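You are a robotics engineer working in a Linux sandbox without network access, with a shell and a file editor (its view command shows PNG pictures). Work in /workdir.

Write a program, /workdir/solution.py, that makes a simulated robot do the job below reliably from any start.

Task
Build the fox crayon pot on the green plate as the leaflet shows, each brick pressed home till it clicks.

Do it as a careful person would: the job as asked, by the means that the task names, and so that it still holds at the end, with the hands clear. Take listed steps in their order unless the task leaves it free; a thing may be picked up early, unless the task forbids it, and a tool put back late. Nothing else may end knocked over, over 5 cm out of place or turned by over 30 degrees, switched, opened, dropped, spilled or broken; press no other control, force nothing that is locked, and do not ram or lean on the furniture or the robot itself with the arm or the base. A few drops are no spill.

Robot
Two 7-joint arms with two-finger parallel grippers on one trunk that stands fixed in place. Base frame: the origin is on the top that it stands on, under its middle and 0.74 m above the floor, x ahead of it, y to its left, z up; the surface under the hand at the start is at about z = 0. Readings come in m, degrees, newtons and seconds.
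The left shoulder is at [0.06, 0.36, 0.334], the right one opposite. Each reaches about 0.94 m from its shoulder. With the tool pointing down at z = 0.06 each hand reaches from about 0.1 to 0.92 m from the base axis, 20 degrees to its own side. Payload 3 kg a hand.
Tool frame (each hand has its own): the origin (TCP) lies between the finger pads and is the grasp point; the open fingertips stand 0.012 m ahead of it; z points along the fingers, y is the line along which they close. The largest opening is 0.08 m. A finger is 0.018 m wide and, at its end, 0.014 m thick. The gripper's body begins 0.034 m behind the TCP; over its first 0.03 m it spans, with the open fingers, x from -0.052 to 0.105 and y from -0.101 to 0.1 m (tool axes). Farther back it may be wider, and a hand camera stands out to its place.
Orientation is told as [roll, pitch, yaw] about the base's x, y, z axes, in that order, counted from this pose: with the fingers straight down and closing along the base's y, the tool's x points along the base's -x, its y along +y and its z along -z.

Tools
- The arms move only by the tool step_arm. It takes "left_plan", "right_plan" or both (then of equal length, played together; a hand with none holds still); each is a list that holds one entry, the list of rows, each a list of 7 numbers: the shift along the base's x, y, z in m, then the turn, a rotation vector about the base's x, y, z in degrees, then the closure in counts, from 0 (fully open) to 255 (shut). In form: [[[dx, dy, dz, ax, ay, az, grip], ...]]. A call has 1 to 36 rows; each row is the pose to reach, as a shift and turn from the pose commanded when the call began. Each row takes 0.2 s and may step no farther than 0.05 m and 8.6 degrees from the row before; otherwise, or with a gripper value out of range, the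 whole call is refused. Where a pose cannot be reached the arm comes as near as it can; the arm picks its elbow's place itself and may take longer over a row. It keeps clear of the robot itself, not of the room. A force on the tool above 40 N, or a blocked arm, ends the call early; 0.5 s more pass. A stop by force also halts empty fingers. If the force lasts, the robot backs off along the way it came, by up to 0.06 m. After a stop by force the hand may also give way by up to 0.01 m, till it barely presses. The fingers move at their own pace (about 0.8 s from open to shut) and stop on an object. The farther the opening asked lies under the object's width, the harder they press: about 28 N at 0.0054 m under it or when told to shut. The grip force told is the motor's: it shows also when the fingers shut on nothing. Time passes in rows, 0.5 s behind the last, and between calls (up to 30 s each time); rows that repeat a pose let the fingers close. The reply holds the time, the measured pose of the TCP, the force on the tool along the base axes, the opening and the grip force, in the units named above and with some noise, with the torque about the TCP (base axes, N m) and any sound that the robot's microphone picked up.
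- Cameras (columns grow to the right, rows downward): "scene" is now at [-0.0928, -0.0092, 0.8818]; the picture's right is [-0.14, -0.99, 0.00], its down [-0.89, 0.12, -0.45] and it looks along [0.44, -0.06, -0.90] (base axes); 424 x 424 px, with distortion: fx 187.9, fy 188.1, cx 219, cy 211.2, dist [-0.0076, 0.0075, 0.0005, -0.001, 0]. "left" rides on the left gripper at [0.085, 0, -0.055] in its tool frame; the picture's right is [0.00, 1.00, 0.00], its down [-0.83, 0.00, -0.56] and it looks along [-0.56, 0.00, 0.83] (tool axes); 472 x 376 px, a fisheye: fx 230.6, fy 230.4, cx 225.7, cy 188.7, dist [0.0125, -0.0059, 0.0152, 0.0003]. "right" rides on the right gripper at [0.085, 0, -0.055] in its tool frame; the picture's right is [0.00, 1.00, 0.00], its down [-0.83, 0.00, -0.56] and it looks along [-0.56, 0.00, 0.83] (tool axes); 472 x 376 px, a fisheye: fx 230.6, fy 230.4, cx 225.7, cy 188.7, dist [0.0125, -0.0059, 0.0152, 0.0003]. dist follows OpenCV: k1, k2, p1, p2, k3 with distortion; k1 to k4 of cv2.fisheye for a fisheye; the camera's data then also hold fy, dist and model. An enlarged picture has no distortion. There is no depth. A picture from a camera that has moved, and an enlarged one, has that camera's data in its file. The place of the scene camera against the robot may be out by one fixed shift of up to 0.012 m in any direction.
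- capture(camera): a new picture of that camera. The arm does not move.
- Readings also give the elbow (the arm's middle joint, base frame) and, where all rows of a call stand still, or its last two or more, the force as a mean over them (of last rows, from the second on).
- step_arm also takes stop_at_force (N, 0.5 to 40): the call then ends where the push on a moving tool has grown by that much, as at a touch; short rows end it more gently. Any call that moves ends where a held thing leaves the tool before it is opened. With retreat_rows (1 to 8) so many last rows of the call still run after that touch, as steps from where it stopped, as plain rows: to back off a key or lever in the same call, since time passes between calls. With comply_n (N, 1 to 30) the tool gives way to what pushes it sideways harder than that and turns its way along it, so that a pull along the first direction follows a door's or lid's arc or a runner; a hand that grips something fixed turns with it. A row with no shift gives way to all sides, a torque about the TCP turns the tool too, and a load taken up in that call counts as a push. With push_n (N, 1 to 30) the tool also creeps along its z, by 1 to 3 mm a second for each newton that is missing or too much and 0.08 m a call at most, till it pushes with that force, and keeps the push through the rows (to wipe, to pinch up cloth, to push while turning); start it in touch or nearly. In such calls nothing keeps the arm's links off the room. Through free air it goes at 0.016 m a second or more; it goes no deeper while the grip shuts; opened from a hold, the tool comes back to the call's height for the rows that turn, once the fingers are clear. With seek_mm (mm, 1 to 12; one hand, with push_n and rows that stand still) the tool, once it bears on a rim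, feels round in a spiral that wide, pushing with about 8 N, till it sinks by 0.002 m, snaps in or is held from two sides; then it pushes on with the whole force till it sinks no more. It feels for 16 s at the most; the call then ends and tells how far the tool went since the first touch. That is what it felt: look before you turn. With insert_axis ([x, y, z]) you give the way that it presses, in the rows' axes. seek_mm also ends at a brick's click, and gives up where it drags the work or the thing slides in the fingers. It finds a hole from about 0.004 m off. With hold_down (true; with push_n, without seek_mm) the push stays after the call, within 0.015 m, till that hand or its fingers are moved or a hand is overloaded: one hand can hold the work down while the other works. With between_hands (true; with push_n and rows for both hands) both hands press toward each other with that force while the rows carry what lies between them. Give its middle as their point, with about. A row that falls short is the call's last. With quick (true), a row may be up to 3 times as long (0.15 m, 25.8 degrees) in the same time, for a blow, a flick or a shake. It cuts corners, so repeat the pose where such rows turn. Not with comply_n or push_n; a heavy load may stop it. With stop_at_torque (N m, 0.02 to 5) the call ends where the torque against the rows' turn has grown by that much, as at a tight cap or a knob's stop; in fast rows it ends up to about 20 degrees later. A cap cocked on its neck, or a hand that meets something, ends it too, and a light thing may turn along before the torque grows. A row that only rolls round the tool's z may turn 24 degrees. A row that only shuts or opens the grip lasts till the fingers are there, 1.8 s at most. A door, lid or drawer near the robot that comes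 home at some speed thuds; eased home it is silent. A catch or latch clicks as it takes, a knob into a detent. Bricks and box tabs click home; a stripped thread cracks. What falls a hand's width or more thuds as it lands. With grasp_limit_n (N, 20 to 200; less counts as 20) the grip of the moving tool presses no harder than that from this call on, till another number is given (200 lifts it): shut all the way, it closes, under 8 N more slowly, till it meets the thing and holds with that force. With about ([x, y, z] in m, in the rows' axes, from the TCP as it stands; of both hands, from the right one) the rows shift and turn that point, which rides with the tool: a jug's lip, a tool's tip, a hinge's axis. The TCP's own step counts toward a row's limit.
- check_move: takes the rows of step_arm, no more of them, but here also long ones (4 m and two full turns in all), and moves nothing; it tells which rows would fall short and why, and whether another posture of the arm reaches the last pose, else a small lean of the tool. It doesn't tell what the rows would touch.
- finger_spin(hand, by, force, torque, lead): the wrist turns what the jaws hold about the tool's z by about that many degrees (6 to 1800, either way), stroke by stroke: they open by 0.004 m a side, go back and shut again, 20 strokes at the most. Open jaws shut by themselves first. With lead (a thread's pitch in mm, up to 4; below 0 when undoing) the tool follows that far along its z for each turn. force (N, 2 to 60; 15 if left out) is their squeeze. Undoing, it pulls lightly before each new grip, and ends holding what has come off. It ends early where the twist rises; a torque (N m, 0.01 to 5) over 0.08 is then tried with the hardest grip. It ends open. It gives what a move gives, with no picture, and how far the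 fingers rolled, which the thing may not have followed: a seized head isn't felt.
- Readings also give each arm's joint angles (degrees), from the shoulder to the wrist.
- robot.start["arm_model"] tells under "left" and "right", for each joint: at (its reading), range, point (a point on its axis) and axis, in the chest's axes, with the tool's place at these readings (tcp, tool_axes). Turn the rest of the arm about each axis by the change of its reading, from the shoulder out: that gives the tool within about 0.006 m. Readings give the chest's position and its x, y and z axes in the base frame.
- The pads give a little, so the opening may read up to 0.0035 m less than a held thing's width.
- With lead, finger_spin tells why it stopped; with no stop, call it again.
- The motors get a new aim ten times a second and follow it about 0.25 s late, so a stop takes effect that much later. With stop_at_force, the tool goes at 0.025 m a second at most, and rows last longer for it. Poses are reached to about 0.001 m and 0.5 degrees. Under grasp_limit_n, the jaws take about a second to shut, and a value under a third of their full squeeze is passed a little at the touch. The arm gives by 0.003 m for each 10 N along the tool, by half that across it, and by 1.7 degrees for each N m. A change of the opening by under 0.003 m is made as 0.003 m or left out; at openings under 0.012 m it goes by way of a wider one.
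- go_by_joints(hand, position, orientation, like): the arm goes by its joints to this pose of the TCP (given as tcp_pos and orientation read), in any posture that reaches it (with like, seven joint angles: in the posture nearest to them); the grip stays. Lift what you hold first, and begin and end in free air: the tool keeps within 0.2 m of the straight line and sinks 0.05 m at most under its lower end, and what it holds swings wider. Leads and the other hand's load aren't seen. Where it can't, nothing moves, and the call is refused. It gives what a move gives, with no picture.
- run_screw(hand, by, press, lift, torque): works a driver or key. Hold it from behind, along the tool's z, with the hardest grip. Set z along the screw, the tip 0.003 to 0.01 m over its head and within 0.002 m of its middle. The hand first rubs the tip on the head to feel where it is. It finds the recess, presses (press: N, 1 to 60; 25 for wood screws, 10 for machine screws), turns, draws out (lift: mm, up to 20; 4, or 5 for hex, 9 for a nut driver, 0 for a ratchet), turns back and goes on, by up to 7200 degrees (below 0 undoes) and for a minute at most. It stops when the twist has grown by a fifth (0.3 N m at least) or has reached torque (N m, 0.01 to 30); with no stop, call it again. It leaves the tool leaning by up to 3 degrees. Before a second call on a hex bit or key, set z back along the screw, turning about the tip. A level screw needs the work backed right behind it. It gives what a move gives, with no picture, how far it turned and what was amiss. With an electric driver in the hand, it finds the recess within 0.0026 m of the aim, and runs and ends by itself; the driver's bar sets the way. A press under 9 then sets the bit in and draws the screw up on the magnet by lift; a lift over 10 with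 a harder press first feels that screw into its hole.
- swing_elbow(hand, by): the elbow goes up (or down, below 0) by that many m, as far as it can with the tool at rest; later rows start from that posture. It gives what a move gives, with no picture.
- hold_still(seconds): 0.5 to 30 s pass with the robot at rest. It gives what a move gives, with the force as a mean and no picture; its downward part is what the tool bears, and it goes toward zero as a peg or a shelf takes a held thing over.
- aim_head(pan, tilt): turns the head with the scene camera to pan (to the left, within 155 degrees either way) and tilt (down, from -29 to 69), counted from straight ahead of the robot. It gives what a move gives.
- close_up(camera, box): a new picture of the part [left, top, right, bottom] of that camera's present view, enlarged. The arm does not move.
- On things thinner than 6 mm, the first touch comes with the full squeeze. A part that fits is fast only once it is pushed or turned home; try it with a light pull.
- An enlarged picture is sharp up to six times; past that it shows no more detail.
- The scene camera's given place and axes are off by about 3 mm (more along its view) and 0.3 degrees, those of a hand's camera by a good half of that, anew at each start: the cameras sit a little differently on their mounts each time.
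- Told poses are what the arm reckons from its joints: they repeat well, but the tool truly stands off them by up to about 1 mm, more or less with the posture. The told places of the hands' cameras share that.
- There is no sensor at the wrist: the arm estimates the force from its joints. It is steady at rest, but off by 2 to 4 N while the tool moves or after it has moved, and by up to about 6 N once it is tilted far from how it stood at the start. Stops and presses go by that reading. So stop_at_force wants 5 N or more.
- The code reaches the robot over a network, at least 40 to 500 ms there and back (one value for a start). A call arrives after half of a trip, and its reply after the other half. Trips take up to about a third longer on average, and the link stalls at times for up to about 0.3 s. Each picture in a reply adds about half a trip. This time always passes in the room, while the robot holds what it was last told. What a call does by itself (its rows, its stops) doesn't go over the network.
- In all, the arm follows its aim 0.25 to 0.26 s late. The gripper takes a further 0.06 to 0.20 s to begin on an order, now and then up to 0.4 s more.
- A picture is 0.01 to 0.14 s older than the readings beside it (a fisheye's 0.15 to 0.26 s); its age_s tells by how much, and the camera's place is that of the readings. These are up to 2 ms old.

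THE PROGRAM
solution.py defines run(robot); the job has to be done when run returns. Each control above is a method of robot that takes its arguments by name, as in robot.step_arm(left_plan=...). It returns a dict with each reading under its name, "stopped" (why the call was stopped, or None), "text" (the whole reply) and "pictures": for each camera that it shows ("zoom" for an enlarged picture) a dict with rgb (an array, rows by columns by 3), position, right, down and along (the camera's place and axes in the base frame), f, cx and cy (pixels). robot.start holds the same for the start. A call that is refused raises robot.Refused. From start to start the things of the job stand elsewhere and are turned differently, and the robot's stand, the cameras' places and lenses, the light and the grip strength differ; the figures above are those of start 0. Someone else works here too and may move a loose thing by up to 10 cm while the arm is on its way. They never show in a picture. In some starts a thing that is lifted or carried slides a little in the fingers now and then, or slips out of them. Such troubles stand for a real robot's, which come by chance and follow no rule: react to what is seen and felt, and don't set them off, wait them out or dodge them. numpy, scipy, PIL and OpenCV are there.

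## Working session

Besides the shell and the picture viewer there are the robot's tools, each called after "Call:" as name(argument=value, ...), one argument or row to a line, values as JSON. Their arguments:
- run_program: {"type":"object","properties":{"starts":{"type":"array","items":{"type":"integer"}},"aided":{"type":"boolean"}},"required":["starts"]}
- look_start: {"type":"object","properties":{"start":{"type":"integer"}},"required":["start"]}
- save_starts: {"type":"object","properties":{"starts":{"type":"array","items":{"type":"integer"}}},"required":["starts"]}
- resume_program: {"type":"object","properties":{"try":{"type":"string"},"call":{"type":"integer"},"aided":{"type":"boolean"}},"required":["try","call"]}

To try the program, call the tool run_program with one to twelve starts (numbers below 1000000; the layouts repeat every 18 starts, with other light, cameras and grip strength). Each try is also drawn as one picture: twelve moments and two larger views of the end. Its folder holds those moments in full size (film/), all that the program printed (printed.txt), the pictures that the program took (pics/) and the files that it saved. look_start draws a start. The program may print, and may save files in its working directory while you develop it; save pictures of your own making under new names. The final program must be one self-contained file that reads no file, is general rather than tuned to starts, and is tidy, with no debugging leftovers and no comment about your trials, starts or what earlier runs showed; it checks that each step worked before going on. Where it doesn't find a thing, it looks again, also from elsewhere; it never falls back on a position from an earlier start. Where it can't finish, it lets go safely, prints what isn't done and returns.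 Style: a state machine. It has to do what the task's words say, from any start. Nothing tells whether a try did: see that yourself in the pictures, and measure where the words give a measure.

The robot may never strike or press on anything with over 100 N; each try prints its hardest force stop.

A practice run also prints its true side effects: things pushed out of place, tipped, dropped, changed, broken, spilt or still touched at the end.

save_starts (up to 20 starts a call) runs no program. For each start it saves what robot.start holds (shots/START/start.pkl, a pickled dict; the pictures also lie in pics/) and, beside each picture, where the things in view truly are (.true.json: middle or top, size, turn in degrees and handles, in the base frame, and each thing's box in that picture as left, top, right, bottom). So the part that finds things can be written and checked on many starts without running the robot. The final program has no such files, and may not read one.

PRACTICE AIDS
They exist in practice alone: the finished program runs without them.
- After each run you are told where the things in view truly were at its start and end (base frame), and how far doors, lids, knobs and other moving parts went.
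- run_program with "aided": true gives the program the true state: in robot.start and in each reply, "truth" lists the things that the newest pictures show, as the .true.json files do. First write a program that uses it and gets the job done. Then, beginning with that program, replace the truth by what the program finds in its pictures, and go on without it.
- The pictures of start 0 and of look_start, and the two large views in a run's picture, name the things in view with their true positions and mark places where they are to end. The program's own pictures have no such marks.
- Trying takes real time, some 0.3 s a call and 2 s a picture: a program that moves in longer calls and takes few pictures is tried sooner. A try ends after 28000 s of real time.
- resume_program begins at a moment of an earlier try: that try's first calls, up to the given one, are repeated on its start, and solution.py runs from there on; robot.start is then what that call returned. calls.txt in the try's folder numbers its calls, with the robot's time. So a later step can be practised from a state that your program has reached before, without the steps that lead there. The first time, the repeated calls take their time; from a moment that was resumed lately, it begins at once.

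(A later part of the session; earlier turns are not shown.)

```bash
cd /workdir/dev; cat p4_arm.py p5_plan.py
```

```text
# ---------------------------------------------------------------- the arms

TOOL_DOWN = np.diag([-1.0, 1.0, -1.0])
FINGERTIP = 0.012
FULL_OPENING = 0.08
HAND_BODY = [([-0.026, -0.104, -0.06], [0.026, 0.104, -0.032]), ([-0.036, -0.107, -0.13], [0.036, 0.107, -0.06]),
             ([-0.055, -0.019, -0.085], [-0.025, 0.019, -0.035])]
HAND_CAMERA = ([0.063, -0.017, -0.09], [0.107, 0.017, -0.043])


def corners_of(boxes):
    return np.array([corner for box in boxes for corner in product(*zip(*box))])


HAND_CORNERS = corners_of(HAND_BODY + [HAND_CAMERA])


def tool_pose(position, yaw, pitch=0.0):
    return pose(position, turn=rotation([0, 0, yaw]) @ rotation([0, pitch, 0]) @ TOOL_DOWN)


def tool_yaw(frame):
    return np.degrees(np.arctan2(-frame[0, 1], frame[1, 1]))


def finger_boxes(closed, opened):
    """The room that the fingers sweep between two openings, as (low, high) boxes in the tool's axes."""
    boxes = []
    for inner, outer, half, back, front in ((0.0, 0.014, 0.009, -0.007, FINGERTIP), (0.006, 0.021, 0.010, -0.017, -0.007),
                                            (0.008, 0.027, 0.011, -0.034, -0.017)):
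        boxes.append(([-half, closed / 2 + inner, back], [half, opened / 2 + outer, front]))
        boxes.append(([-half, -opened / 2 - outer, back], [half, -closed / 2 - inner, front]))
    return boxes


class Arm:
    """One arm with its hand camera. Both arms keep the newest readings in one shared dict."""

    def __init__(self, robot, side, readings):
        self.robot, self.side, self.readings = robot, side, readings
        self.sign = 1 if side == "left" else -1
        self.shoulder = np.array(robot.start["chest position"]) + robot.start["arm_model"][side]["point"][0]
        self.lens = robot.start["pictures"][side]
        axes = np.array([self.lens["right"], self.lens["down"], self.lens["along"]])
        self.camera = np.linalg.inv(self.pose) @ pose(self.lens["position"], turn=axes.T)
        self.mount_error = np.zeros(3)
        self.aim = self.pose
        self.grip = 0
        self.snaps = []

    def reading(self, name):
        return self.readings[f"{self.side}_{name}"]

    @property
    def pose(self):
        turn = Rotation.from_euler("xyz", self.reading("orientation"), degrees=True).as_matrix()
        return pose(self.reading("tcp_pos"), turn=turn @ TOOL_DOWN)

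    @property
    def opening(self):
        return self.reading("gripper_width")

    def bearing(self, place):
        """The level distance and the direction (degrees) of a place from the shoulder."""
        x, y = place[:2] - self.shoulder[:2]
        return np.hypot(x, y), np.degrees(np.arctan2(y, x))

    def winding(self, tool):
        """How far (degrees) the wrist is wound from the middle of its range."""
        return wrap(tool_yaw(tool) - self.bearing(tool[:3, 3])[1] + self.sign * 45)

    def spin(self, start, end):
        """The turn about the vertical from one pose to the other, the way that the wrist can go."""
        return self.winding(end) - self.winding(start) + self.bearing(end[:3, 3])[1] - self.bearing(start[:3, 3])[1]

    def wrist(self, tool):
        """About where the forearm ends."""
        axis = tool[:3, 2]
        flange = tool[:3, 3] - 0.207 * axis
        outward = (flange - self.shoulder) * [1, 1, 0]
        return flange - 0.088 * unit(outward - (outward @ axis) * axis)

    def stretch(self, tool):
        return np.linalg.norm(self.wrist(tool) - self.shoulder)

    def unfolded(self, tool, least=0.24):
        """The pose shifted away from the shoulder till the elbow is clear of its limit."""
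        outward = unit((tool[:3, 3] - self.shoulder) * [1, 1, 0])
        while self.stretch(tool) < least:
            tool = moved(tool, 0.005 * outward)
        return tool

    def gap_to_other(self, tool):
        """The level way from the other arm's base to this arm's wrist."""
        return (apply(tool, (0, 0, -0.25)) - self.shoulder * [1, -1, 1]) * [1, 1, 0]

    def clear_of_other(self, tool):
        """The pose shifted till the wrist can pass the other arm's shoulder."""
        gap = self.gap_to_other(tool)
        return moved(tool, max(0.0, 0.27 - np.linalg.norm(gap)) * unit(gap))

    def path(self, start, targets, pace, turn_pace=6.9):
        """Poses through the targets, no more than a pace apart."""
        poses = []
        for end in targets:
            spin = self.spin(start, end)
            lean = turn_between(start, moved(end, turn=(0, 0, -spin)))
            shift = end[:3, 3] - start[:3, 3]
            least = min(self.stretch(start), self.stretch(end), 0.24) - 0.01
            count = int(np.ceil(max(np.linalg.norm(shift) / pace, np.hypot(spin, np.linalg.norm(lean)) / turn_pace) - 0.01))
            poses += [self.unfolded(moved(moved(start, shift * part, lean * part), turn=(0, 0, spin * part)), least)
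                      for part in np.linspace(0, 1, count + 1)[1:]]
            start = end
        return poses

    def rows(self, poses):
        return [[*map(float, np.r_[each[:3, 3] - self.aim[:3, 3], turn_between(self.aim, each)]), self.grip] for each in poses]

    def note(self, reply, aim):
        """Takes in the reply to a move toward an aim; False if it was stopped."""
        self.readings.update(reply)
        self.snaps += re.findall("click|pop", str(reply.get("heard")))
        self.aim = self.pose if reply["stopped"] else aim
        st(self, reply)  #DBG
        return not reply["stopped"]

    def step(self, poses, **options):
        """Plays a row for each pose, or more where it is too far for one; False if that was stopped."""
        queue = []
        for start, end in zip([self.aim] + poses, poses):
            shift, turn = end[:3, 3] - start[:3, 3], turn_between(start, end)
            count = 1 + int(max(np.linalg.norm(shift) / 0.048, np.linalg.norm(turn) / 7.05))
            queue += [moved(start, shift * part, turn * part) for part in np.linspace(0, 1, count + 1)[1:]]
        while queue:
            count = next((i for i, each in enumerate(queue[:36]) if np.linalg.norm(turn_between(self.aim, each)) > 118), 36)
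            batch, queue = queue[:count], queue[count:]
            if not self.note(self.robot.step_arm(**{f"{self.side}_plan": [self.rows(batch)]}, **options), batch[-1]):
                return False
        return True

    def arrived(self):
        miss, skew = self.pose[:3, 3] - self.aim[:3, 3], turn_between(self.aim, self.pose)
        there = np.linalg.norm(miss) < 0.003 and np.linalg.norm(skew) < 2
        self.aim = moved(self.aim, 0.3 * miss, 0.3 * skew) if there else self.pose
        return there

    def move(self, *targets, pace=0.04, **options):
        """Goes through the poses in free air and settles; False if it was stopped or fell short."""
        return self.step(self.path(self.aim, targets, pace) + [targets[-1]] * 2, **options) and self.arrived()

    def move_by_joints(self, tool):
        """Goes to the pose in the posture that has the elbow in line with shoulder and hand; False if it cannot."""
        like = np.array(self.reading("joint angles"))
        like[::2] = -self.sign * self.bearing(tool[:3, 3])[1], 0, 0, self.sign * self.winding(tool) - 45
        angles = Rotation.from_matrix(tool[:3, :3] @ TOOL_DOWN).as_euler("xyz", degrees=True)
        before = self.reading("joint angles"), self.readings["clock"]  #DBG
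        try:
            reply = self.robot.go_by_joints(hand=self.side, position=tool[:3, 3].tolist(), orientation=angles.tolist(), like=like.tolist())
        except self.robot.Refused:
            log("   joints REFUSED", self.side, before)  #DBG
            return False
        log("   joints", self.side, before[0], "->", reply[f"{self.side}_joint angles"], "%.1fs" % (reply["clock"] - before[1]))  #DBG
        return self.note(reply, tool) and self.arrived()

    def straighten(self):
        """Takes out the twist that the upper arm gathers from move to move; the hand must be in free air."""
        if abs(self.reading("joint angles")[2]) > 15:
            self.move_by_joints(self.aim)

    def reaches(self, *targets):
        """Whether the arm could go through the poses; the rows' turns are counted on past half a turn."""
        poses = self.path(self.aim, targets, 0.15, 45)[:36] or [self.aim]
        spins = np.cumsum([self.spin(*pair) for pair in zip([self.aim] + poses, poses)])
        rows = self.rows(poses)
        for row, spin in zip(rows, spins):
            turn = np.array(row[3:6])
            if abs(turn[2] - spin) > 180:
                row[3:6] = map(float, turn - 360 * unit(turn))
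        text = self.robot.check_move(**{f"{self.side}_plan": [rows]})["text"]
        if "fall short" in text: log("   check", self.side, ps(targets[-1]), len(rows), text[:170])  #DBG
        return "fall short" not in text

    def aim_fingers(self, opening):
        """Sets the opening that the next rows ask for."""
        self.grip = int(round(255 * np.clip(1 - opening / FULL_OPENING, 0, 1)))

    def set_fingers(self, opening):
        self.aim_fingers(opening)
        self.step([self.aim])

    def look_at(self, centre, radius):
        """An enlarged picture of a ball of room, as far as the camera sees it."""
        camera = self.pose @ self.camera
        sight = unit(centre - camera[:3, 3])
        across = unit(np.cross(camera[:3, 1], sight))
        rim = centre + radius * np.array([across, -across, np.cross(sight, across), np.cross(across, sight)])
        seen = apply(np.linalg.inv(camera), rim)
        angles = np.arctan2(np.hypot(seen[:, 0], seen[:, 1]), seen[:, 2])
        pixels = [self.lens["cx"], self.lens["cy"]] + self.lens["f"] * angles[:, None] * unit(seen[:, :2])
        height, width = np.shape(self.lens["rgb"])[:2]
        low = np.clip(pixels.min(0), (30, 0), (width - 70, height - 70))
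        high = np.clip(pixels.max(0), low + 40, (width - 30, height - 30))
        picture = self.robot.close_up(camera=self.side, box=[int(value) for value in (*low, *high)])["pictures"]["zoom"]
        boxes = finger_boxes(self.opening, self.opening) + HAND_BODY[:1]
        view = View(picture, [moved_planes(self.pose, box_planes(*box)) for box in boxes])
        view.eye -= self.pose[:3, :3] @ self.mount_error
        return view


# ---------------------------------------------------------------- planning holds

ENTERED = 0.003
APPROACH = 0.036
RELEASE_GAP = 0.0025


class Hold:
    """A way to hold a brick: the tool's pose in the brick's axes and the width between the pads."""

    def __init__(self, tool, width, cost, builds):
        self.tool, self.width, self.cost, self.builds = tool, width, cost, builds


def tips_at(point, yaw, lean):
    """The tool's pose that has the fingertips reach down to a point."""
    return tool_pose(point + 0.009 * abs(np.sin(np.radians(lean))) * UP, yaw, lean) @ pose((0, 0, -FINGERTIP))


@cache
def upright_holds(kind):
    """The holds for a kind of brick. Those that only serve to move it about are not marked as building."""
    found = []
    leans = ((0, 0), (15, 1.5), (-15, 2.5), (25, 2), (-25, 5), (34, 3), (-32, 6), (43, 4))
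    for yaw, (lean, lean_cost) in product(range(0, 360, 45 if kind == "round" else 90), leans):
        along = rotation([0, 0, yaw])[:, 0]
        lengthwise = yaw % 180 == 90
        width = 2 * SHAPES[kind].half[0 if lengthwise else 1]
        if kind == "slope":
            spots = [] if lengthwise else [np.array([x, 0, 0]) for x in (-0.005, -0.01)]
        else:
            offsets = (0, 0.0045) if kind == "round" else (0, 0.013, 0.022) if kind == "long" and not lengthwise else (0, 0.007)
            spots = [along * offset for offset in sorted({*offsets, *-np.array(offsets)})]
        for spot in spots:
            cost = lean_cost + 100 * np.linalg.norm(spot) + (2 if width > 3 * PITCH else 0)
            found.append(Hold(tips_at(spot + (BRICK_H - 0.011) * UP, yaw, lean), width, cost, abs(lean) <= 15))
            found.append(Hold(tips_at(spot + (BRICK_H - 0.006) * UP, yaw, lean), width, cost + 2, False))
            if yaw % 90 and not lean:
                found.append(Hold(tips_at(spot + (BRICK_H - 0.0007) * UP, yaw, lean), width, cost + 2, True))
        on_studs = (BRICK_H + 0.0007) * UP
        if kind == "slope" and lengthwise and not lean:
            found.append(Hold(tips_at(on_studs - [PITCH / 2, 0, 0], yaw, lean), 2 * STUD_R, 7, False))
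        if (kind == "square" or kind == "long" and not lengthwise) and not lean:
            found.append(Hold(tips_at(on_studs, yaw, lean), PITCH + 2 * STUD_R, 7, False))
    return found


def way_down(shape, tool_in_brick, width):
    """(cost, tool's pose over the origin) for setting a held brick down as nearly upright as the hand allows."""
    held = np.linalg.inv(tool_in_brick)
    ways = []
    for tool in [tool_in_brick] + [tool_pose((0, 0, 0), 0, lean) for lean in range(-35, 56, 5)]:
        frame = tool @ held
        tool = moved(tool, (*-apply(frame, BRICK_H / 2 * UP)[:2], MAT_H + 0.001 - shape.lowest(frame)))
        drop = max(0.0, -headroom(tool, width + 0.012, MAT_H))
        if drop < 0.01:
            ways.append((tilt_of(frame) / 10 + 400 * drop, moved(tool, drop * UP)))
    return min(ways, key=lambda way: way[0])


def turning_holds(brick):
    """Holds for a fallen brick, by two of its sides, with the cost of how far from upright they leave it."""
    sides = [(brick.frame[:3, axis], 2 * brick.shape.half[axis]) for axis in (0, 1)]
    if brick.kind == "round":
        level = unit(np.cross(UP, brick.frame[:3, 2]))
        sides = [(rotation(turn * brick.frame[:3, 2]) @ level, sides[0][1]) for turn in (0, 45, 90, 135)]
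    found = []
    for (axis, width), sense in product(sides, (1, -1)):
        x, y, z = sense * axis
        incline = np.degrees(np.arcsin(np.clip(z, -1, 1)))
        narrow_side = brick.kind == "slope" and abs(axis @ brick.frame[:3, 0]) > 0.9
        middle = apply(brick.frame, (0, 0, 0.004) if narrow_side else (-0.003 * (brick.kind == "slope"), 0, BRICK_H / 2))
        for roll, lean, back in product({incline, incline - np.clip(incline, -18, 18)}, (-32, -25, -15, 0, 15, 25, 34, 43, 50), (4, 9, 13)):
            if abs(roll) < 30 and (roll == incline or abs(incline) > 6):
                turn = rotation([0, 0, np.degrees(np.arctan2(-x, y))]) @ rotation([roll, 0, 0]) @ tool_pose((0, 0, 0), 0, lean)[:3, :3]
                tool = np.linalg.inv(brick.frame) @ pose(middle, turn=turn) @ pose((0, 0, -back / 1000))
                cost = 1 + abs(lean) / 25 + abs(roll - incline) / 10 + back / 8 + 1.5 * (brick.kind == "long" and width < 3 * PITCH)
                found.append(Hold(tool, width, cost + way_down(brick.shape, tool, width)[0], False))
    return found


def holds(brick):
    tilt = tilt_of(brick.frame)
    return (upright_holds(brick.kind) if tilt < 35 else []) + (turning_holds(brick) if tilt > 16 else [])


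def room(tool, closed, opened, points):
    """How far the nearest of the points is from the hand, whose parts count as reaching back without end."""
    local = apply(np.linalg.inv(tool), points)
    local = local[(np.abs(local[:, :2]) < 0.125).all(1) & (local[:, 2] < 0.03)]
    least = 0.018
    for low, high in finger_boxes(closed, opened) + HAND_BODY + [HAND_CAMERA]:
        near = local[local[:, 2] < high[2] + least]
        sideways = np.maximum(low[:2] - near[:, :2], near[:, :2] - high[:2]).max(1)
        least = np.maximum(sideways, near[:, 2] - high[2]).min(initial=least)
    return least


def headroom(tool, opening, ground):
    """How far the hand could sink before the fingertips near the ground at the brick, or the rest of it the mats."""
    fingers = corners_of(finger_boxes(opening, opening))
    return min(apply(tool, fingers)[:, 2].min() - ground - 0.002, apply(tool, HAND_CORNERS)[:, 2].min() - MAT_H - 0.004)


def strain(arm, tool):
    """What a pose costs the arm: more towards the ends of its reach and its wrist's range, and endless past them."""
    stretch, winding = arm.stretch(tool), abs(arm.winding(tool))
    bases = arm.shoulder[:2] * [[1, 1], [1, -1]]
    hand_to_base = np.linalg.norm(apply(tool, HAND_CORNERS)[:, None, :2] - bases, axis=2).min()
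    wrist_to_other = np.linalg.norm(arm.gap_to_other(tool))
    if not 0.178 < stretch < 0.68 or winding > 145 or hand_to_base < 0.107 or wrist_to_other < 0.22:
        return np.inf
    return (60 * max(0.0, 0.225 - stretch) + 15 * max(0.0, stretch - 0.55) + 20 * max(0.0, 0.3 - wrist_to_other)
            + 120 * max(0.0, 0.125 - hand_to_base) + max(0.0, winding - 100) / 25 + winding / 400)


def side_step(index):
    """The level shift (plate's axes) that keeps a brick clear of its neighbours on its way down."""
    slot = MODEL[index]
    shift = np.zeros(3)
    for other in MODEL[:index]:
        between = slot.frame[:3, 3] - other.frame[:3, 3]
        sizes = sum(np.abs(each.frame[:2, :2]) @ SHAPES[each.kind].half for each in (slot, other))
        gaps = np.abs(between[:2]) - sizes
        if abs(between[2]) < 0.001 and gaps.max() < 0.002:
            shift[:2] += np.sign(between[:2]) * (gaps > -0.002)
    return 0.0013 * np.sign(shift)


class Plan:
    """Which arm takes which brick how, and whether it goes on to the model or is only set down elsewhere."""

    def __init__(self, arm, brick, hold, opening, builds):
        self.arm, self.brick, self.hold, self.opening, self.builds = arm, brick, hold, opening, builds

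    @property
    def tool(self):
        return self.brick.frame @ self.hold.tool

    def is_like(self, other):
        return (self.arm is other.arm and np.linalg.norm((self.tool - other.tool)[:3, 3]) < 0.009
                and np.linalg.norm(turn_between(self.tool, other.tool)) < 7)


class Scene:
    """What is known of the table: the work on the plate, the leaflet and the loose bricks."""

    def __init__(self):
        self.work = self.leaflet = None
        self.count = 0
        self.bricks = []
        self.flat_spots = []
        self.middle_y = None

    @property
    def slot(self):
        return MODEL[self.count]

    @property
    def shape(self):
        return work_shape(self.count)

    @property
    def top(self):
        return self.shape.studs[:, 2].max() + STUD_H

    def left_to_do(self):
        if self.count == len(MODEL):
            return "the last look, and taking the hands clear"
        return f"{self.slot.name}, and the {len(MODEL) - self.count - 1} bricks after it"

    def suits(self, brick):
        return (brick.colour, brick.kind) == (self.slot.colour, self.slot.kind)

    def lacks(self, colour, kind):
        """Whether fewer such bricks are known than the rest of the model takes."""
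        have, need = (sum((each.colour, each.kind) == (colour, kind) for each in things) for things in (self.bricks, MODEL[self.count:]))
        return have < need

    def over_plate(self, place, margin):
        return np.abs(apply(np.linalg.inv(self.work), place)[:2]).max() < 4 * PITCH + margin

    def things(self, place, reach):
        """(shape, pose) of the work and the loose bricks that lie within reach of a place."""
        things = [(self.shape, self.work)] if self.over_plate(place, reach) else []
        return things + [(brick.shape, brick.frame) for brick in self.bricks if np.linalg.norm(brick.middle - place) < reach + 0.03]

    def obstacles(self, place, without=()):
        """Points on everything within a hand's breadth of the place."""
        points = np.vstack([apply(self.work, self.shape.skin), self.leaflet.skin]
                           + [apply(brick.frame, brick.shape.skin) for brick in self.bricks if brick not in without])
        return points[np.linalg.norm(points[:, :2] - place[:2], axis=1) < 0.2]

    def aloft(self, arm, tool, height):
        """The nearest pose at this height in which the hand can turn freely."""
        tool = arm.clear_of_other(arm.unfolded(raised(tool, height)))
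        return self.leaflet.backed_off(tool) if self.leaflet else tool

    def climb(self, arm, tool, height):
        """Poses that lead from a pose, straight up at first, to this height."""
        high = self.aloft(arm, tool, height)
        straight = np.linalg.norm(high[:2, 3] - tool[:2, 3]) < 0.001
        return [high] if straight else [raised(tool, min(height, 0.062)), high]

    def route(self, arm, target, height, *beyond):
        """Poses that take the hand up, across at this height and down to the target; None unless it can go there and beyond."""
        for detour in ([], [tool_pose((0.38, 0.15 * arm.sign, max(height, 0.14)), 0)]):
            poses = self.climb(arm, arm.aim, height) + detour + self.climb(arm, target, height)[::-1] + [target]
            if arm.reaches(*poses, *beyond):
                return poses
        return None

    def wrist_is_clear(self, arm, tool):
        """Whether the wrist, which a leaning hand brings low, keeps off the table, the work and the leaflet."""
        if tool[2, 2] < -0.94:
            return True
        joints = np.array([apply(tool, (0, 0, -0.16)), apply(tool, (0, 0, -0.24)), arm.wrist(tool)])
        points = np.vstack([apply(self.work, self.shape.studs), self.leaflet.skin[::3]])
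        return joints[:, 2].min() > 0.1 and np.linalg.norm(joints[:, None] - points, axis=2).min() > 0.075

    def pick_room(self, tool, hold, opening, points):
        """The least room of the hand on its way down to a brick."""
        upright = tool[2, 2] < -0.995
        return min(room(moved(tool, lift * UP), hold.width, opening, points) for lift in ((0,) if upright else (0, 0.012, 0.024)))

    def pick_opening(self, brick, hold, points):
        """The widest opening that has room, with what its narrowness costs, or None."""
        tool = brick.frame @ hold.tool
        ground = min(brick.shape.lowest(brick.frame), MAT_H + 0.002)
        for gap, least, cost in ((0.008, 0.005, 0), (0.006, 0.004, 0.4), (0.0045, 0.003, 1), (0.003, 0.0015, 2.5)):
            opening = min(hold.width + 2 * gap, FULL_OPENING)
            if headroom(tool, opening, ground) > 0 and self.pick_room(tool, hold, opening, points) > least:
                return opening, cost
        return None

    def seating(self, arm, tool_in_brick, width, least, without=()):
        """(cost, slot's pose on the plate, whether the hand has room to press) for the best way round, or None."""
        points = self.obstacles(apply(self.work, self.slot.frame[:3, 3]), without)
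        ways = []
        for turn in SYMMETRY[self.slot.kind]:
            seat = self.slot.frame @ pose(yaw=turn)
            tool = self.work @ seat @ tool_in_brick
            cost = strain(arm, tool)
            for lift, extra in ((0.0, 0), (ENTERED - 0.0005, 4)):
                if cost < np.inf and room(moved(tool, lift * UP), width, width + 2 * RELEASE_GAP, points) > least:
                    ways.append((cost + extra, seat, lift == 0))
                    break
        return min(ways, key=lambda way: way[0], default=None)

    def plans(self, arms, bricks, builds, surcharge):
        """Plans with room for the hand, the cheapest first."""
        queue, seatings = [], {}
        offered = {brick: [hold for hold in holds(brick) if hold.builds or not builds] for brick in bricks}
        for brick, arm in product(bricks, arms):
            extra = surcharge(arm, brick) + 3 * np.linalg.norm(brick.middle - self.work[:3, 3])
            for hold in offered[brick]:
                cost = hold.cost + extra + strain(arm, brick.frame @ hold.tool)
                if cost < np.inf and self.wrist_is_clear(arm, brick.frame @ hold.tool):
                    queue.append((cost, arm, brick, hold))
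        points = {brick: self.obstacles(brick.middle, [brick]) for brick in bricks}
        ready = []
        for cost, arm, brick, hold in sorted(queue, key=lambda entry: entry[0]):
            while ready and ready[0][0] <= cost:
                yield ready.pop(0)[1]
            if builds and (arm, hold) not in seatings:
                seatings[arm, hold] = self.seating(arm, hold.tool, hold.width, 0.0013, bricks)
            seating = seatings[arm, hold] if builds else (0,)
            opening = seating and self.pick_opening(brick, hold, points[brick])
            if opening:
                ready.append((cost + seating[0] + opening[1], Plan(arm, brick, hold, opening[0], builds)))
                ready.sort(key=lambda entry: entry[0])
        yield from (plan for _, plan in ready)

    def free_spots(self, arm, brick, tool_in_brick, width):
        """Tool poses that set the held brick down in the open, the best first."""
        others = [other.middle for other in self.bricks if other is not brick]
        grid = [np.array([x, y, MAT_H]) for x in np.arange(0.16, 0.45, 0.02) for y in np.arange(-0.45, 0.46, 0.02)]
        lowered = way_down(brick.shape, tool_in_brick, width)[1]
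        ranked = []
        for index, place in enumerate(self.flat_spots + grid):
            from_work = place[:2] - self.work[:2, 3]
            nearest = np.linalg.norm(np.array(others + [[9, 9, 9]])[:, :2] - place[:2], axis=1).min()
            reach, heading = arm.bearing(place)
            if (nearest < 0.07 or np.linalg.norm(from_work) < 0.125 or not 0.31 < reach < 0.68
                    or self.leaflet.covers(place + [0.09, 0, 0])):
                continue
            flat = index < len(self.flat_spots) or abs(from_work[1]) < 0.045
            cost = (2 * (not flat) + 40 * max(0.0, 0.11 - nearest) + 30 * max(0.0, 0.18 - np.linalg.norm(from_work))
                    + 6 * np.linalg.norm(place - arm.aim[:3, 3]) + 3 * (np.linalg.norm(place - brick.middle) < 0.04))
            ranked.append((cost, place, heading))
        for _, place, heading in sorted(ranked, key=lambda entry: entry[0])[:40]:
            points = self.obstacles(place, [brick])
            for yaw in (0, heading, 90 * np.sign(heading), 180, heading + 180):
                tool = pose(place * [1, 1, 0], yaw - tool_yaw(lowered)) @ lowered
                if strain(arm, tool) < 2 and self.wrist_is_clear(arm, tool) and room(tool, width, width + 0.012, points) > 0.004:
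                    yield tool
                    break
```

```bash
cd /workdir/dev; cat p6_job.py
```

```text
# ---------------------------------------------------------------- the job

CARRYING_PACE = 0.024


class Trouble(Exception):
    """The job cannot go on; the text says why."""


class Job:
    """The state machine: each state is a method that returns the next one, or None at the end."""

    def __init__(self, robot):
        readings = dict(robot.start)
        self.arms = [Arm(robot, side, readings) for side in ("left", "right")]
        self.scene = Scene()
        self.tries = Counter()
        self.fresh = []
        self.plan = self.held = self.seat = None
        self.barred = []
        self.lost = None

    # ---- moving and looking

    def attempt(self, what, most):
        """Counts a try at something for the present brick and tells how many went before."""
        self.tries[self.scene.count, what] += 1
        if self.tries[self.scene.count, what] > most:
            raise Trouble(f"{what} did not work in {most} tries")
        return self.tries[self.scene.count, what] - 1

    def go(self, target, height=None, pace=0.04):
        """Takes the hand across at this height, or else well over the work, to the target; False if it cannot get there."""
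        arm, scene = self.arm, self.scene
        height = height or max(scene.top + 0.03, 0.1)
        route = scene.route(arm, target, height)
        if route is None and arm.move(*scene.climb(arm, arm.aim, height), pace=pace):
            arm.straighten()
            route = scene.route(arm, target, height)
        return route is not None and arm.move(*route, pace=pace)

    def go_high(self, target):
        """Takes the hand to a pose well up in the air, or as near to it as there is room, and rests the arm there."""
        arm, height = self.arm, target[2, 3]
        there = self.go(self.scene.aloft(arm, target, height), min(height, 0.24))
        if there:
            arm.straighten()
        return there

    def park(self):
        """Takes the hand out of the other's way, but no farther out than the mats reach."""
        middle, sign = self.scene.middle_y, self.arm.sign
        y = 0.4 * sign if middle is None else np.clip(middle + 0.53 * sign, -0.55, 0.55)
        rest = tool_pose((0.38, y, 0.4), 0)
        arm = self.arm
        risen = arm.move(*self.scene.climb(arm, arm.aim, 0.26))
        if not (risen and arm.move_by_joints(rest) or self.go_high(rest) or arm.move_by_joints(rest)):
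            raise Trouble(f"the {arm.side} arm cannot get out of the way")

    def use(self, arm):
        if arm is not self.arm:
            self.park()
            self.arm = arm

    def look_down_on(self, place, height, radius, toward=None):
        """A picture from about straight above a place, by the other arm if it lies close to that one's base."""
        for arm in self.arms:
            if arm.bearing(place)[0] < 0.3 and self.held is None:
                self.use(arm)
        reach, heading = self.arm.bearing(place)
        ahead = np.interp(reach, (0.2, 0.36, 0.6, 0.8), (0.07, 0.03, 0.03, -0.06))
        for more in (0, 0.04 * np.sign(0.5 - reach)):
            spot = apply(pose((*place[:2], height), heading), (ahead + more, 0, 0))
            if self.go_high(tool_pose(spot, heading, np.interp(reach, (0.2, 0.36), (35, 0)))):
                break
        return self.arm.look_at(place if toward is None else toward, radius)

    def find_work(self, view):
        """Finds the plate, with what stands on it, anywhere in the picture."""
        scene = self.scene
        wanted = -90 if scene.work is None else yaw_of(scene.work)
        roughs = [pose(rough[:3, 3], wanted + wrap(yaw_of(rough) - wanted, 90) + quarter)
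                  for rough in find_plate(view) for quarter in ((0, 90, 180, 270) if scene.count else (0,))]
        fits = [locate(view, scene.shape, rough, 0.024, (-5, -2.5, 0, 2.5, 5), enough=0) for rough in roughs]
        if not fits:
            return False
        frame, score = locate(view, scene.shape, max(fits, key=lambda pair: pair[1])[0], 0.004, enough=0.7)
        log("find_work", ps(frame), [round(f[1], 2) for f in fits]); save("work", view, [(scene.shape, frame)])  #DBG
        if score > 0.5:
            scene.work = frame
        return score > 0.5

    def note_bricks(self, view, centre, reach):
        """Brings the loose bricks round a place up to date from a picture; returns those that it shows."""
        scene = self.scene
        shadow = cv2.convexHull(view.project(apply(scene.work, scene.shape.body_edges[:, :3])).astype(np.float32))

        def open_to_view(points):
            pixels = view.project(points)
            clear = np.array([cv2.pointPolygonTest(shadow, tuple(pixel), False) < 0 for pixel in pixels], bool)
            return clear & view.inside(pixels, 8) & ~scene.leaflet.covers(points) & ~behind_solids(points, view.eye, view.screens)

        def near(brick):
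            return np.abs(brick.middle[:2] - centre[:2]).max() < reach

        found = [brick for brick in find_bricks(view, open_to_view) if near(brick)]
        if scene.over_plate(centre, reach):
            view.screens += scene.shape.solids_at(scene.work)
        for known in [brick for brick in scene.bricks if near(brick)]:
            same = next((brick for brick in found if overlap(brick, known)), None) or fit_brick(view, known.kind, known.frame)
            if same.kind == known.kind and same.score > 0.55:
                same.shares += known.shares
                found.append(same)
            if same in found or open_to_view(apply(known.frame, known.shape.studs)).all():
                scene.bricks.remove(known)
        found = best_apart(found)
        scene.bricks = best_apart(scene.bricks + found)
        return [brick for brick in found if brick in scene.bricks]

    def note_fallen(self, view, colour, kind, anyhow):
        """Seeks such a brick lying on any of its faces, or anyhow, where the picture shows something unknown."""
        scene = self.scene
        centre = view.on_plane(view.size / 2, BRICK_H)
        if scene.over_plate(centre, 0.05):
            frame, score = locate(view, scene.shape, scene.work, 0.012, (-4, 0, 4), enough=0.6)
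            scene.work = frame if score > 0.55 else scene.work
        for thing in scene.things(centre, 0.2):
            discount(view, *thing)
        spots = odd_spots(view, colour)
        spots = spots[~scene.leaflet.covers(spots) & ~behind_solids(spots, view.eye, view.screens[:7])]
        save("odd", view, [], spots[:3])  #DBG
        for spot in spots[:3]:
            view = self.arm.look_at(spot, 0.07)
            things = scene.things(spot, 0.07)
            for thing in things:
                discount(view, *thing)
            solids = [planes for shape, frame in things for planes in shape.solids_at(frame)]
            view.screens += solids
            grounds = [MAT_H / 2, *np.arange(PLATE_H + STUD_H, scene.top + 0.001 if scene.over_plate(spot, 0.04) else 0, BRICK_H)]
            turns = Rotation.random(6000 // len(grounds)).as_matrix() if anyhow else resting_turns(kind)
            brick = fit_fallen(view, colour, kind, spot, grounds, turns, solids)
            save("fallen", view, [(brick.shape, brick.frame)] if brick else [])  #DBG
            if brick:
                log("FOUND", colour, kind, ps(brick.frame), "tilt %.0f" % tilt_of(brick.frame))  #DBG
                scene.bricks.append(brick)
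                return

    def holding(self):
        return abs(self.arm.opening - (self.plan.hold.width - 0.001)) < 0.003

    def measure(self, guess, held):
        """Finds the brick near a guessed pose and the work in one picture: the brick's pose or None, and whether the work showed."""
        scene, shape = self.scene, SHAPES[self.scene.slot.kind]
        target = apply(scene.work, scene.slot.frame[:3, 3])
        middle = apply(guess, BRICK_H / 2 * UP)
        view = self.arm.look_at((middle + target) / 2, 0.052 + 0.35 * np.linalg.norm(middle - target))
        hand = view.screens
        view.screens = hand + scene.shape.solids_at(scene.work)
        frame, score = locate(view, shape, guess, 0.003, enough=0.8)
        if score < 0.7 and held:
            across = self.arm.pose[:3, 1]
            slid = [locate(view, shape, moved(guess, -drop * UP, turn * across), 0.008, slack=LOOSE, enough=0)
                    for drop, turn in product((0, 0.004), (0, -8, 8, -18, 18))]
            frame, score = locate(view, shape, max(slid + [(frame, score)], key=lambda pair: pair[1])[0], 0.002, slack=LOOSE)
        view.screens = hand + shape.solids_at(frame) + [
            moved_planes(frame, box_planes(stud - [0.004, 0.004, 0], stud + 0.004)) for stud in shape.studs]
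        work, work_score = locate(view, scene.shape, scene.work, 0.005, enough=0.7)
        log("   measure %.2f %.2f" % (score, work_score), "rel", ps(np.linalg.inv(work @ self.seat) @ frame), "held", ps(np.linalg.inv(self.arm.pose @ pose(turn=TOOL_DOWN)) @ frame), "work", ps(work))  #DBG
        save("m%02d" % scene.count, view, [(scene.shape, work), (shape, frame)])  #DBG
        if work_score > 0.55:
            scene.work = work
        if score > 0.6 and held:
            self.held = np.linalg.inv(self.arm.pose) @ frame
        return frame if score > 0.6 else None, work_score > 0.55

    def offset(self, frame):
        """How far a brick is off its seat: sideways, upward (both m) and in angle (degrees)."""
        error = np.linalg.inv(self.scene.work @ self.seat) @ frame
        return np.hypot(*error[:2, 3]), error[2, 3], np.linalg.norm(turn_between(pose(), error))

    def on_studs(self, frame):
        sideways, upward, angle = self.offset(frame)
        return sideways < 0.0015 and upward < STUD_H - 0.0004 and angle < 3.5

    def over_seat(self, lift, aside=False):
        """The tool's pose that holds the brick so far over its seat."""
        shift = lift * UP + (side_step(self.scene.count) if aside else 0)
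        return self.scene.work @ pose(shift) @ self.seat @ np.linalg.inv(self.held)

    def hover(self):
        return self.over_seat(max(self.scene.top + 0.01, 0.042) - self.seat[2, 3], aside=True)

    def clicked(self):
        """Whether the brick has clicked, and nothing has popped off since."""
        return self.arm.snaps[-1:] == ["click"]

    def push_home(self, home):
        """Presses down past the tool's pose at which the brick is home, harder if need be, and eases off to a light push."""
        for depth in (0.0065, 0.0095):
            depths = (0.2 * depth, 0.5 * depth, 0.8 * depth, depth, depth, depth, 0.0042, 0.002, 0.002)
            self.arm.step(self.arm.path(self.arm.aim, [home], 0.004)[:-1] + [moved(home, -each * UP) for each in depths])
            if self.clicked():
                return

    def let_go(self, gap):
        """Opens the fingers a little and draws them straight up."""
        self.arm.set_fingers(min(self.plan.hold.width + 2 * gap, FULL_OPENING))
        self.held = None
        self.arm.move(moved(self.arm.aim, 0.03 * UP), pace=0.01)

    # ---- states: getting to know the table

    def start(self):
        for self.arm in self.arms:
            self.arm.move(raised(self.arm.aim, 0.33))
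            self.park()
        return self.find_plate_and_leaflet

    def find_plate_and_leaflet(self):
        scene = self.scene
        for y in (0.05, -0.1, 0.2):
            self.use(self.arms[int(y < 0)])
            self.go_high(tool_pose((0.38, y, 0.3), 0))
            roughs = find_plate(self.arm.look_at(np.array([0.34, y, 0]), 0.26))
            if roughs and self.find_work(self.arm.look_at(np.mean(roughs, 0)[:3, 3], 0.12)):
                break
        else:
            raise Trouble("the green plate was not found")
        scene.middle_y = scene.work[1, 3]
        for x in (0.38, 0.33, 0.43):
            self.go_high(tool_pose((x, scene.work[1, 3], 0.34), 0))
            view = self.arm.look_at(scene.work[:3, 3] + [0.14, 0, 0], 0.36)
            scene.leaflet = find_leaflet(view, scene.work)
            if scene.leaflet:
                log("leaflet", ps(scene.leaflet.frame), scene.leaflet.half_width); save("leaflet", view, [], scene.leaflet.skin[:120])  #DBG
                return self.calibrate
        raise Trouble("the leaflet was not found")

    def calibrate(self):
        """Seen from different sides the plate must stay put and lie on the table: that tells how each camera sits."""
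        scene = self.scene
        for arm in self.arms:
            self.use(arm)
            rates, places = [], []
            for yaw in (0, -150 * arm.sign):
                tool = tool_pose((*scene.work[:2, 3], 0.11), yaw) @ pose((-0.02, 0, 0))
                self.go_high(tool)
                frame, score = locate(arm.look_at(scene.work[:3, 3], 0.085), scene.shape, scene.work, 0.007, (-2, 0, 2))
                log("calibrate", arm.side, ps(frame), score)  #DBG
                if score < 0.6:
                    self.attempt("looking at the plate", 4)
                    return self.find_plate_and_leaflet
                rates.append(np.c_[arm.pose[:3, :3], np.eye(3)[:, :2]])
                places.append(frame[:3, 3])
            solution = np.linalg.lstsq(np.vstack(rates), np.concatenate(places), rcond=None)[0]
            if np.abs(solution[:3]).max() < 0.006:
                arm.mount_error += solution[:3]
                scene.work = pose((*solution[3:], 0), yaw_of(frame))
            log("mount", np.round(solution * 1000, 2))  #DBG
        return self.survey

    def survey(self):
        """Goes over the whole table for the loose bricks, from a little elsewhere each time."""
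        scene = self.scene
        again = self.attempt("finding the brick", 3)
        for side in (-0.14, -0.42, 0.14, 0.42):
            y = scene.middle_y + side + (0, 0.07, -0.07)[again]
            self.use(self.arms[int(side < 0)])
            self.go_high(tool_pose((0.36, y, 0.3 - 0.03 * again), 0, 20))
            for x, shift in product((0.16, 0.3, 0.44), (-0.07, 0.07)):
                centre = np.array([x, y + shift, BRICK_H])
                view = self.arm.look_at(centre, 0.118)
                self.note_bricks(view, centre, 0.078)
                if again and scene.lacks(scene.slot.colour, scene.slot.kind):
                    self.note_fallen(view, scene.slot.colour, scene.slot.kind, anyhow=False)
        log("survey", sorted(Counter(b.colour + b.kind for b in scene.bricks).items()))  #DBG
        for b in scene.bricks: log("   ", b.colour, b.kind, ps(b.frame), "%.2f" % b.score, np.round(b.shares, 2).tolist())  #DBG
        return self.choose

    # ---- states: fetching a brick

    def choose(self):
        """Picks the brick to fetch: one that can go straight on, else one to set down where it can, else one in the way."""
        scene = self.scene
        if scene.count == len(MODEL):
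            return self.finish
        astray = [brick for brick in scene.bricks if scene.over_plate(brick.middle, 0.02)]
        wanted = astray or [brick for brick in scene.bricks if scene.suits(brick)]
        if not wanted:
            return self.survey
        places = np.array([brick.middle for brick in wanted])
        in_the_way = [brick for brick in scene.bricks if brick not in wanted
                      and np.linalg.norm(places - brick.middle, axis=1).min() < 0.11]

        def surcharge(arm, brick):
            return 0.5 * (arm is not self.arm) + 0.5 * (brick not in self.fresh) + 40 * np.linalg.norm(places - brick.middle, axis=1).min()

        for bricks, builds in ((list(filter(scene.suits, wanted)), True), (wanted, False), (in_the_way, False)):
            for _, plan in zip(range(60), scene.plans(self.arms, bricks, builds, surcharge)):
                if any(map(plan.is_like, self.barred)):
                    continue
                self.plan = plan
                if plan.brick not in self.fresh:
                    return self.inspect
                self.use(plan.arm)
                if scene.route(plan.arm, moved(plan.tool, APPROACH * UP), 0.1, plan.tool):
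                    return self.grasp
                self.barred.append(plan)
        self.barred = []
        return self.survey

    def inspect(self):
        """Looks at the chosen brick and its neighbours, as they may have been moved."""
        self.attempt("looking at the brick", 30)
        brick = self.plan.brick
        if all(arm.bearing(brick.middle)[0] >= 0.3 for arm in self.arms):
            self.use(self.plan.arm)
        view = self.look_down_on(brick.middle, 0.16, 0.115)
        self.fresh += self.note_bricks(view, brick.middle, 0.075)
        if brick in self.scene.bricks:
            self.scene.bricks.remove(brick)
        self.lost = brick
        log("inspect", [(b.colour, b.kind, ps(b.frame), round(b.score, 2)) for b in self.fresh if overlap(b, brick)]); save("i%02d" % self.scene.count, view, [(b.shape, b.frame) for b in self.scene.bricks])  #DBG
        return self.choose if any(overlap(brick, other) for other in self.fresh) else self.seek

    def seek(self):
        """Looks for a brick that has gone from its place or from the fingers, round about there, till it is found."""
        scene, lost = self.scene, self.lost
        again = self.attempt("finding a lost brick", 10)
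        sides = [(0, 0, 0), (0, 0.09, 0), (0, -0.09, 0), (-0.09, 0, 0), (0.09, 0, 0)]
        for index, shift in enumerate(np.roll(sides, again * (again > 3), 0)):
            if not scene.lacks(lost.colour, lost.kind):
                break
            place = lost.middle * [1, 1, 0] + BRICK_H * UP
            view = self.look_down_on(place + shift, 0.22, 0.15, toward=place + shift / 2)
            save("lost", view, [])  #DBG
            self.note_bricks(view, place + shift / 2, 0.115)
            for anyhow in (False, True)[:1 + (index < 3)]:
                if scene.lacks(lost.colour, lost.kind):
                    self.note_fallen(view, lost.colour, lost.kind, anyhow)
        for brick, turn in product(filter(scene.suits, scene.bricks), SYMMETRY[scene.slot.kind]):
            self.seat = scene.slot.frame @ pose(yaw=turn)
            sideways, upward, angle = self.offset(brick.frame)
            if sideways < 0.0015 and upward < STUD_H + 0.003 and angle < 4:
                scene.bricks.remove(brick)
                self.plan.brick = brick
                self.look_down_on(brick.middle, scene.top + 0.05, 0.1)
                return self.verify
        return self.choose

    def grasp(self):
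        self.attempt("gripping the brick", 14)
        arm, plan, brick = self.arm, self.plan, self.plan.brick
        self.fresh = []
        log("grasp", arm.side, "builds" if plan.builds else "MOVES", brick.colour, brick.kind, "hold", ps(plan.hold.tool @ pose(turn=TOOL_DOWN)), "w %.1f open %.1f" % (plan.hold.width * 1e3, plan.opening * 1e3), "stretch %.3f wind %.0f" % (arm.stretch(plan.tool), arm.winding(plan.tool)))  #DBG
        arm.aim_fingers(plan.opening)
        if not self.go(moved(plan.tool, APPROACH * UP)):
            self.barred.append(plan)
            return self.choose
        if (arm.pose @ arm.camera)[2, 3] > brick.middle[2] + 0.06:
            view = arm.look_at(brick.middle, 0.05)
            view.screens += [planes for shape, frame in self.scene.things(brick.middle, 0.07)
                             if frame is not brick.frame for planes in shape.solids_at(frame)]
            frame, score = locate(view, brick.shape, brick.frame, 0.004, (-4, 0, 4), LOOSE)
            log("   close", ps(frame), "%.2f" % score, np.round((frame - brick.frame)[:3, 3] * 1000, 1)); save("g%02d" % self.scene.count, view, [(brick.shape, frame)])  #DBG
            if score < 0.6:
                return self.choose
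            brick.frame = frame
        if tilt_of(brick.frame) < 2.5:
            brick.frame = pose(brick.frame[:3, 3], yaw_of(brick.frame))
        if arm.reaches(plan.tool) and arm.move(moved(plan.tool, (APPROACH - 0.006) * UP), plan.tool, pace=0.01, stop_at_force=12):
            arm.set_fingers(0)
            if self.holding():
                self.held = np.linalg.inv(plan.hold.tool)
                self.scene.bricks.remove(brick)
                if tilt_of(brick.frame) == 0 and brick.frame[2, 3] < MAT_H + 0.003:
                    self.scene.flat_spots.append(np.array([*brick.frame[:2, 3], MAT_H]))
                return self.carry if plan.builds else self.set_down
            arm.set_fingers(plan.opening)
        self.barred.append(plan)
        arm.move(raised(arm.aim, plan.tool[2, 3] + APPROACH), pace=0.02)
        return self.choose

    def set_down(self):
        """Puts the held brick down upright in the open, to be taken again from there."""
        arm, scene, brick = self.arm, self.scene, self.plan.brick
        height = max(scene.top + 0.012, 0.042) + (0.04 if tilt_of(brick.frame) > 16 else np.linalg.inv(self.held)[2, 3])
        for spot in scene.free_spots(arm, brick, np.linalg.inv(self.held), self.plan.hold.width):
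            route = scene.route(arm, moved(spot, APPROACH * UP), height, spot)
            if route:
                break
        else:
            raise Trouble("there is no free place to put a brick down")
        log("set_down", ps(spot @ self.held))  #DBG
        if arm.move(*route, pace=CARRYING_PACE):
            arm.move(spot, pace=0.01, stop_at_force=10)
        if not self.holding():
            return self.slipped
        if arm.pose[2, 3] > spot[2, 3] + 0.012:
            self.attempt("putting the brick down", 6)
            scene.flat_spots = []
            return self.set_down
        brick.frame = arm.pose @ self.held
        self.let_go(0.006)
        if tilt_of(brick.frame) > 16:
            self.lost = brick
            return self.seek
        scene.bricks.append(brick)
        return self.choose

    def slipped(self):
        """The brick has left the fingers: the hand rises, and it is sought from there."""
        self.lost = self.plan.brick
        self.lost.frame = self.arm.pose @ self.held
        log("LOST", ps(self.lost.frame))  #DBG
        self.held = None
        self.arm.move(moved(self.arm.aim, 0.03 * UP))
        self.arm.set_fingers(FULL_OPENING)
        return self.seek

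    # ---- states: building

    def carry(self):
        """Takes the brick to just over the work, and sees there how it sits in the fingers and where the work is."""
        arm, scene = self.arm, self.scene
        self.attempt("carrying the brick to the plate", 20)
        way = scene.seating(arm, np.linalg.inv(self.held), self.plan.hold.width, 0.0003)
        if way is None:
            return self.set_down
        self.seat = way[1]
        hover = self.hover()
        arrived = self.go(hover, hover[2, 3], CARRYING_PACE)
        if not self.holding():
            return self.slipped
        if not arrived:
            self.barred.append(self.plan)
            return self.set_down
        frame, work_shows = self.measure(arm.pose @ self.held, held=True)
        if not work_shows:
            return self.look_for_work
        if frame is None:
            return self.set_down
        way = scene.seating(arm, np.linalg.inv(self.held), self.plan.hold.width, 0.0003)
        return self.enter if way is not None and np.allclose(way[1], self.seat) else self.carry

    def look_for_work(self):
        """The plate is not where it was: it is sought from higher up."""
        place = self.scene.work[:3, 3]
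        for shift in ((0, 0, 0), (0, 0.06, 0), (-0.05, -0.06, 0)):
            roughs = find_plate(self.look_down_on(place + shift, 0.28, 0.22))
            if roughs and self.find_work(self.look_down_on(np.mean(roughs, 0)[:3, 3], 0.26, 0.13)):
                return self.carry if self.held is not None else self.choose
        raise Trouble("the plate was not found again")

    def enter(self):
        """Lowers the brick to just over its studs, aims anew and sets it on them."""
        arm = self.arm
        self.attempt("setting the brick on its studs", 16)
        arm.snaps.clear()
        low = self.over_seat(STUD_H + 0.0035, aside=True)
        if not arm.move(raised(low, arm.aim[2, 3] - 0.003), low, pace=0.005, stop_at_force=12) or not self.holding():
            return self.back_off
        frame, work_shows = self.measure(arm.pose @ self.held, held=True)
        if frame is None or not work_shows or self.offset(frame)[0] > 0.004 or self.offset(frame)[2] > 4:
            return self.back_off
        arm.step([self.over_seat(lift) for lift in (0.0075, 0.0075, 0.0052, 0.0029, 0.0005, 0.0005, 0.0005)])
        if self.clicked():
            return self.press
        if not self.holding():
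            return self.back_off
        frame, work_shows = self.measure(arm.pose @ self.held, held=True)
        return self.press if frame is not None and work_shows and self.on_studs(frame) else self.back_off

    def back_off(self):
        """Lifts the brick off the work. Should the work come along, the brick sits on its studs after all."""
        arm, scene = self.arm, self.scene
        log("   BACK OFF")  #DBG
        if not self.holding():
            return self.slipped
        low, work = arm.pose, scene.work
        arm.move(moved(low, 0.008 * UP), pace=0.003)
        scene.work = moved(work, 0.004 * UP)
        frame, work_shows = self.measure(arm.pose @ self.held, held=True)
        hangs = frame is not None and work_shows and self.offset(frame)[0] < 0.0015 and self.offset(frame)[1] < STUD_H + 0.001
        scene.work = work
        if hangs:
            arm.move(low, pace=0.003)
            self.measure(arm.pose @ self.held, held=True)
            return self.press
        arm.move(raised(arm.aim, self.hover()[2, 3]), pace=0.01)
        return self.carry if self.holding() else self.slipped

    def press(self):
        """Presses the brick home while it is held, if the fingers have room for that, and lets it go."""
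        arm = self.arm
        way = self.scene.seating(arm, np.linalg.inv(self.held), self.plan.hold.width, 0.0003)
        if way is not None and way[2] and not self.clicked():
            self.push_home(self.over_seat(0))
        self.let_go(RELEASE_GAP)
        return self.verify

    def verify(self):
        """The brick must have clicked and lie flush on its seat."""
        scene = self.scene
        clicked = self.clicked()
        frame, work_shows = self.measure(scene.work @ self.seat @ pose((0 if clicked else ENTERED) * UP), held=False)
        if frame is None or not work_shows:
            log("   UNSEEN")  #DBG
            if not clicked:
                self.lost = self.plan.brick
                self.lost.frame = scene.work @ self.seat
                return self.seek
        else:
            sideways, upward, angle = self.offset(frame)
            if sideways > 0.002:
                self.plan.brick.frame = frame
                scene.bricks.append(self.plan.brick)
                return self.choose
            flush = upward < 0.0008 and angle < 2
            if not flush or not (clicked or self.tries[scene.count, "pressing the brick home"] > 1):
                return self.tamp
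        log("DONE", scene.slot.name, "clicked" if clicked else "SILENT", self.arm.readings["clock"])  #DBG
        scene.count += 1
        self.barred = []
        self.arm.snaps.clear()
        return self.choose

    def tamp(self):
        """Presses the brick home with the shut fingertips on its studs."""
        arm, scene = self.arm, self.scene
        self.attempt("pressing the brick home", 5)
        seat = scene.work @ self.seat
        spot = apply(seat, self.plan.brick.shape.studs.mean(0) * [0.5, 1, 1] + (STUD_H + FINGERTIP) * UP)
        home = tool_pose(spot, tool_yaw(arm.aim))
        arm.aim_fingers(0)
        arm.move(raised(home, arm.aim[2, 3] + 0.004))
        arm.move(moved(home, (ENTERED + 0.003) * UP), pace=0.01)
        arm.snaps.clear()
        self.push_home(home)
        arm.move(moved(home, 0.012 * UP), pace=0.01)
        arm.aim_fingers(0.05)
        arm.move(moved(home, 0.02 * UP))
        return self.verify

    # ---- states: ending

    def finish(self):
        scene = self.scene
        view = self.look_down_on(scene.work[:3, 3] + 0.04 * UP, 0.22, 0.11)
        frame, score = locate(view, scene.shape, scene.work, 0.006, enough=0.7)
        log("finish", ps(frame), score); save("finish", view, [(scene.shape, frame)])  #DBG
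        self.park()
        print("The fox crayon pot is built." if score > 0.55 else "All bricks are on, but the last look did not bear out the pot.")

    def give_up(self):
        """Puts down what is held and takes the hands clear."""
        if self.held is not None:
            self.set_down()
        self.park()


def run(robot):
    job = Job(robot)
    state = job.start
    while state:
        log(">", state.__name__, "%.0fs" % (time.time() - T0))  #DBG
        try:
            state = state()
        except (Trouble, robot.Refused) as trouble:
            print(f"Stopped, as {trouble}. Not done: {job.scene.left_to_do()}.")
            state = None if state == job.give_up else job.give_up
```

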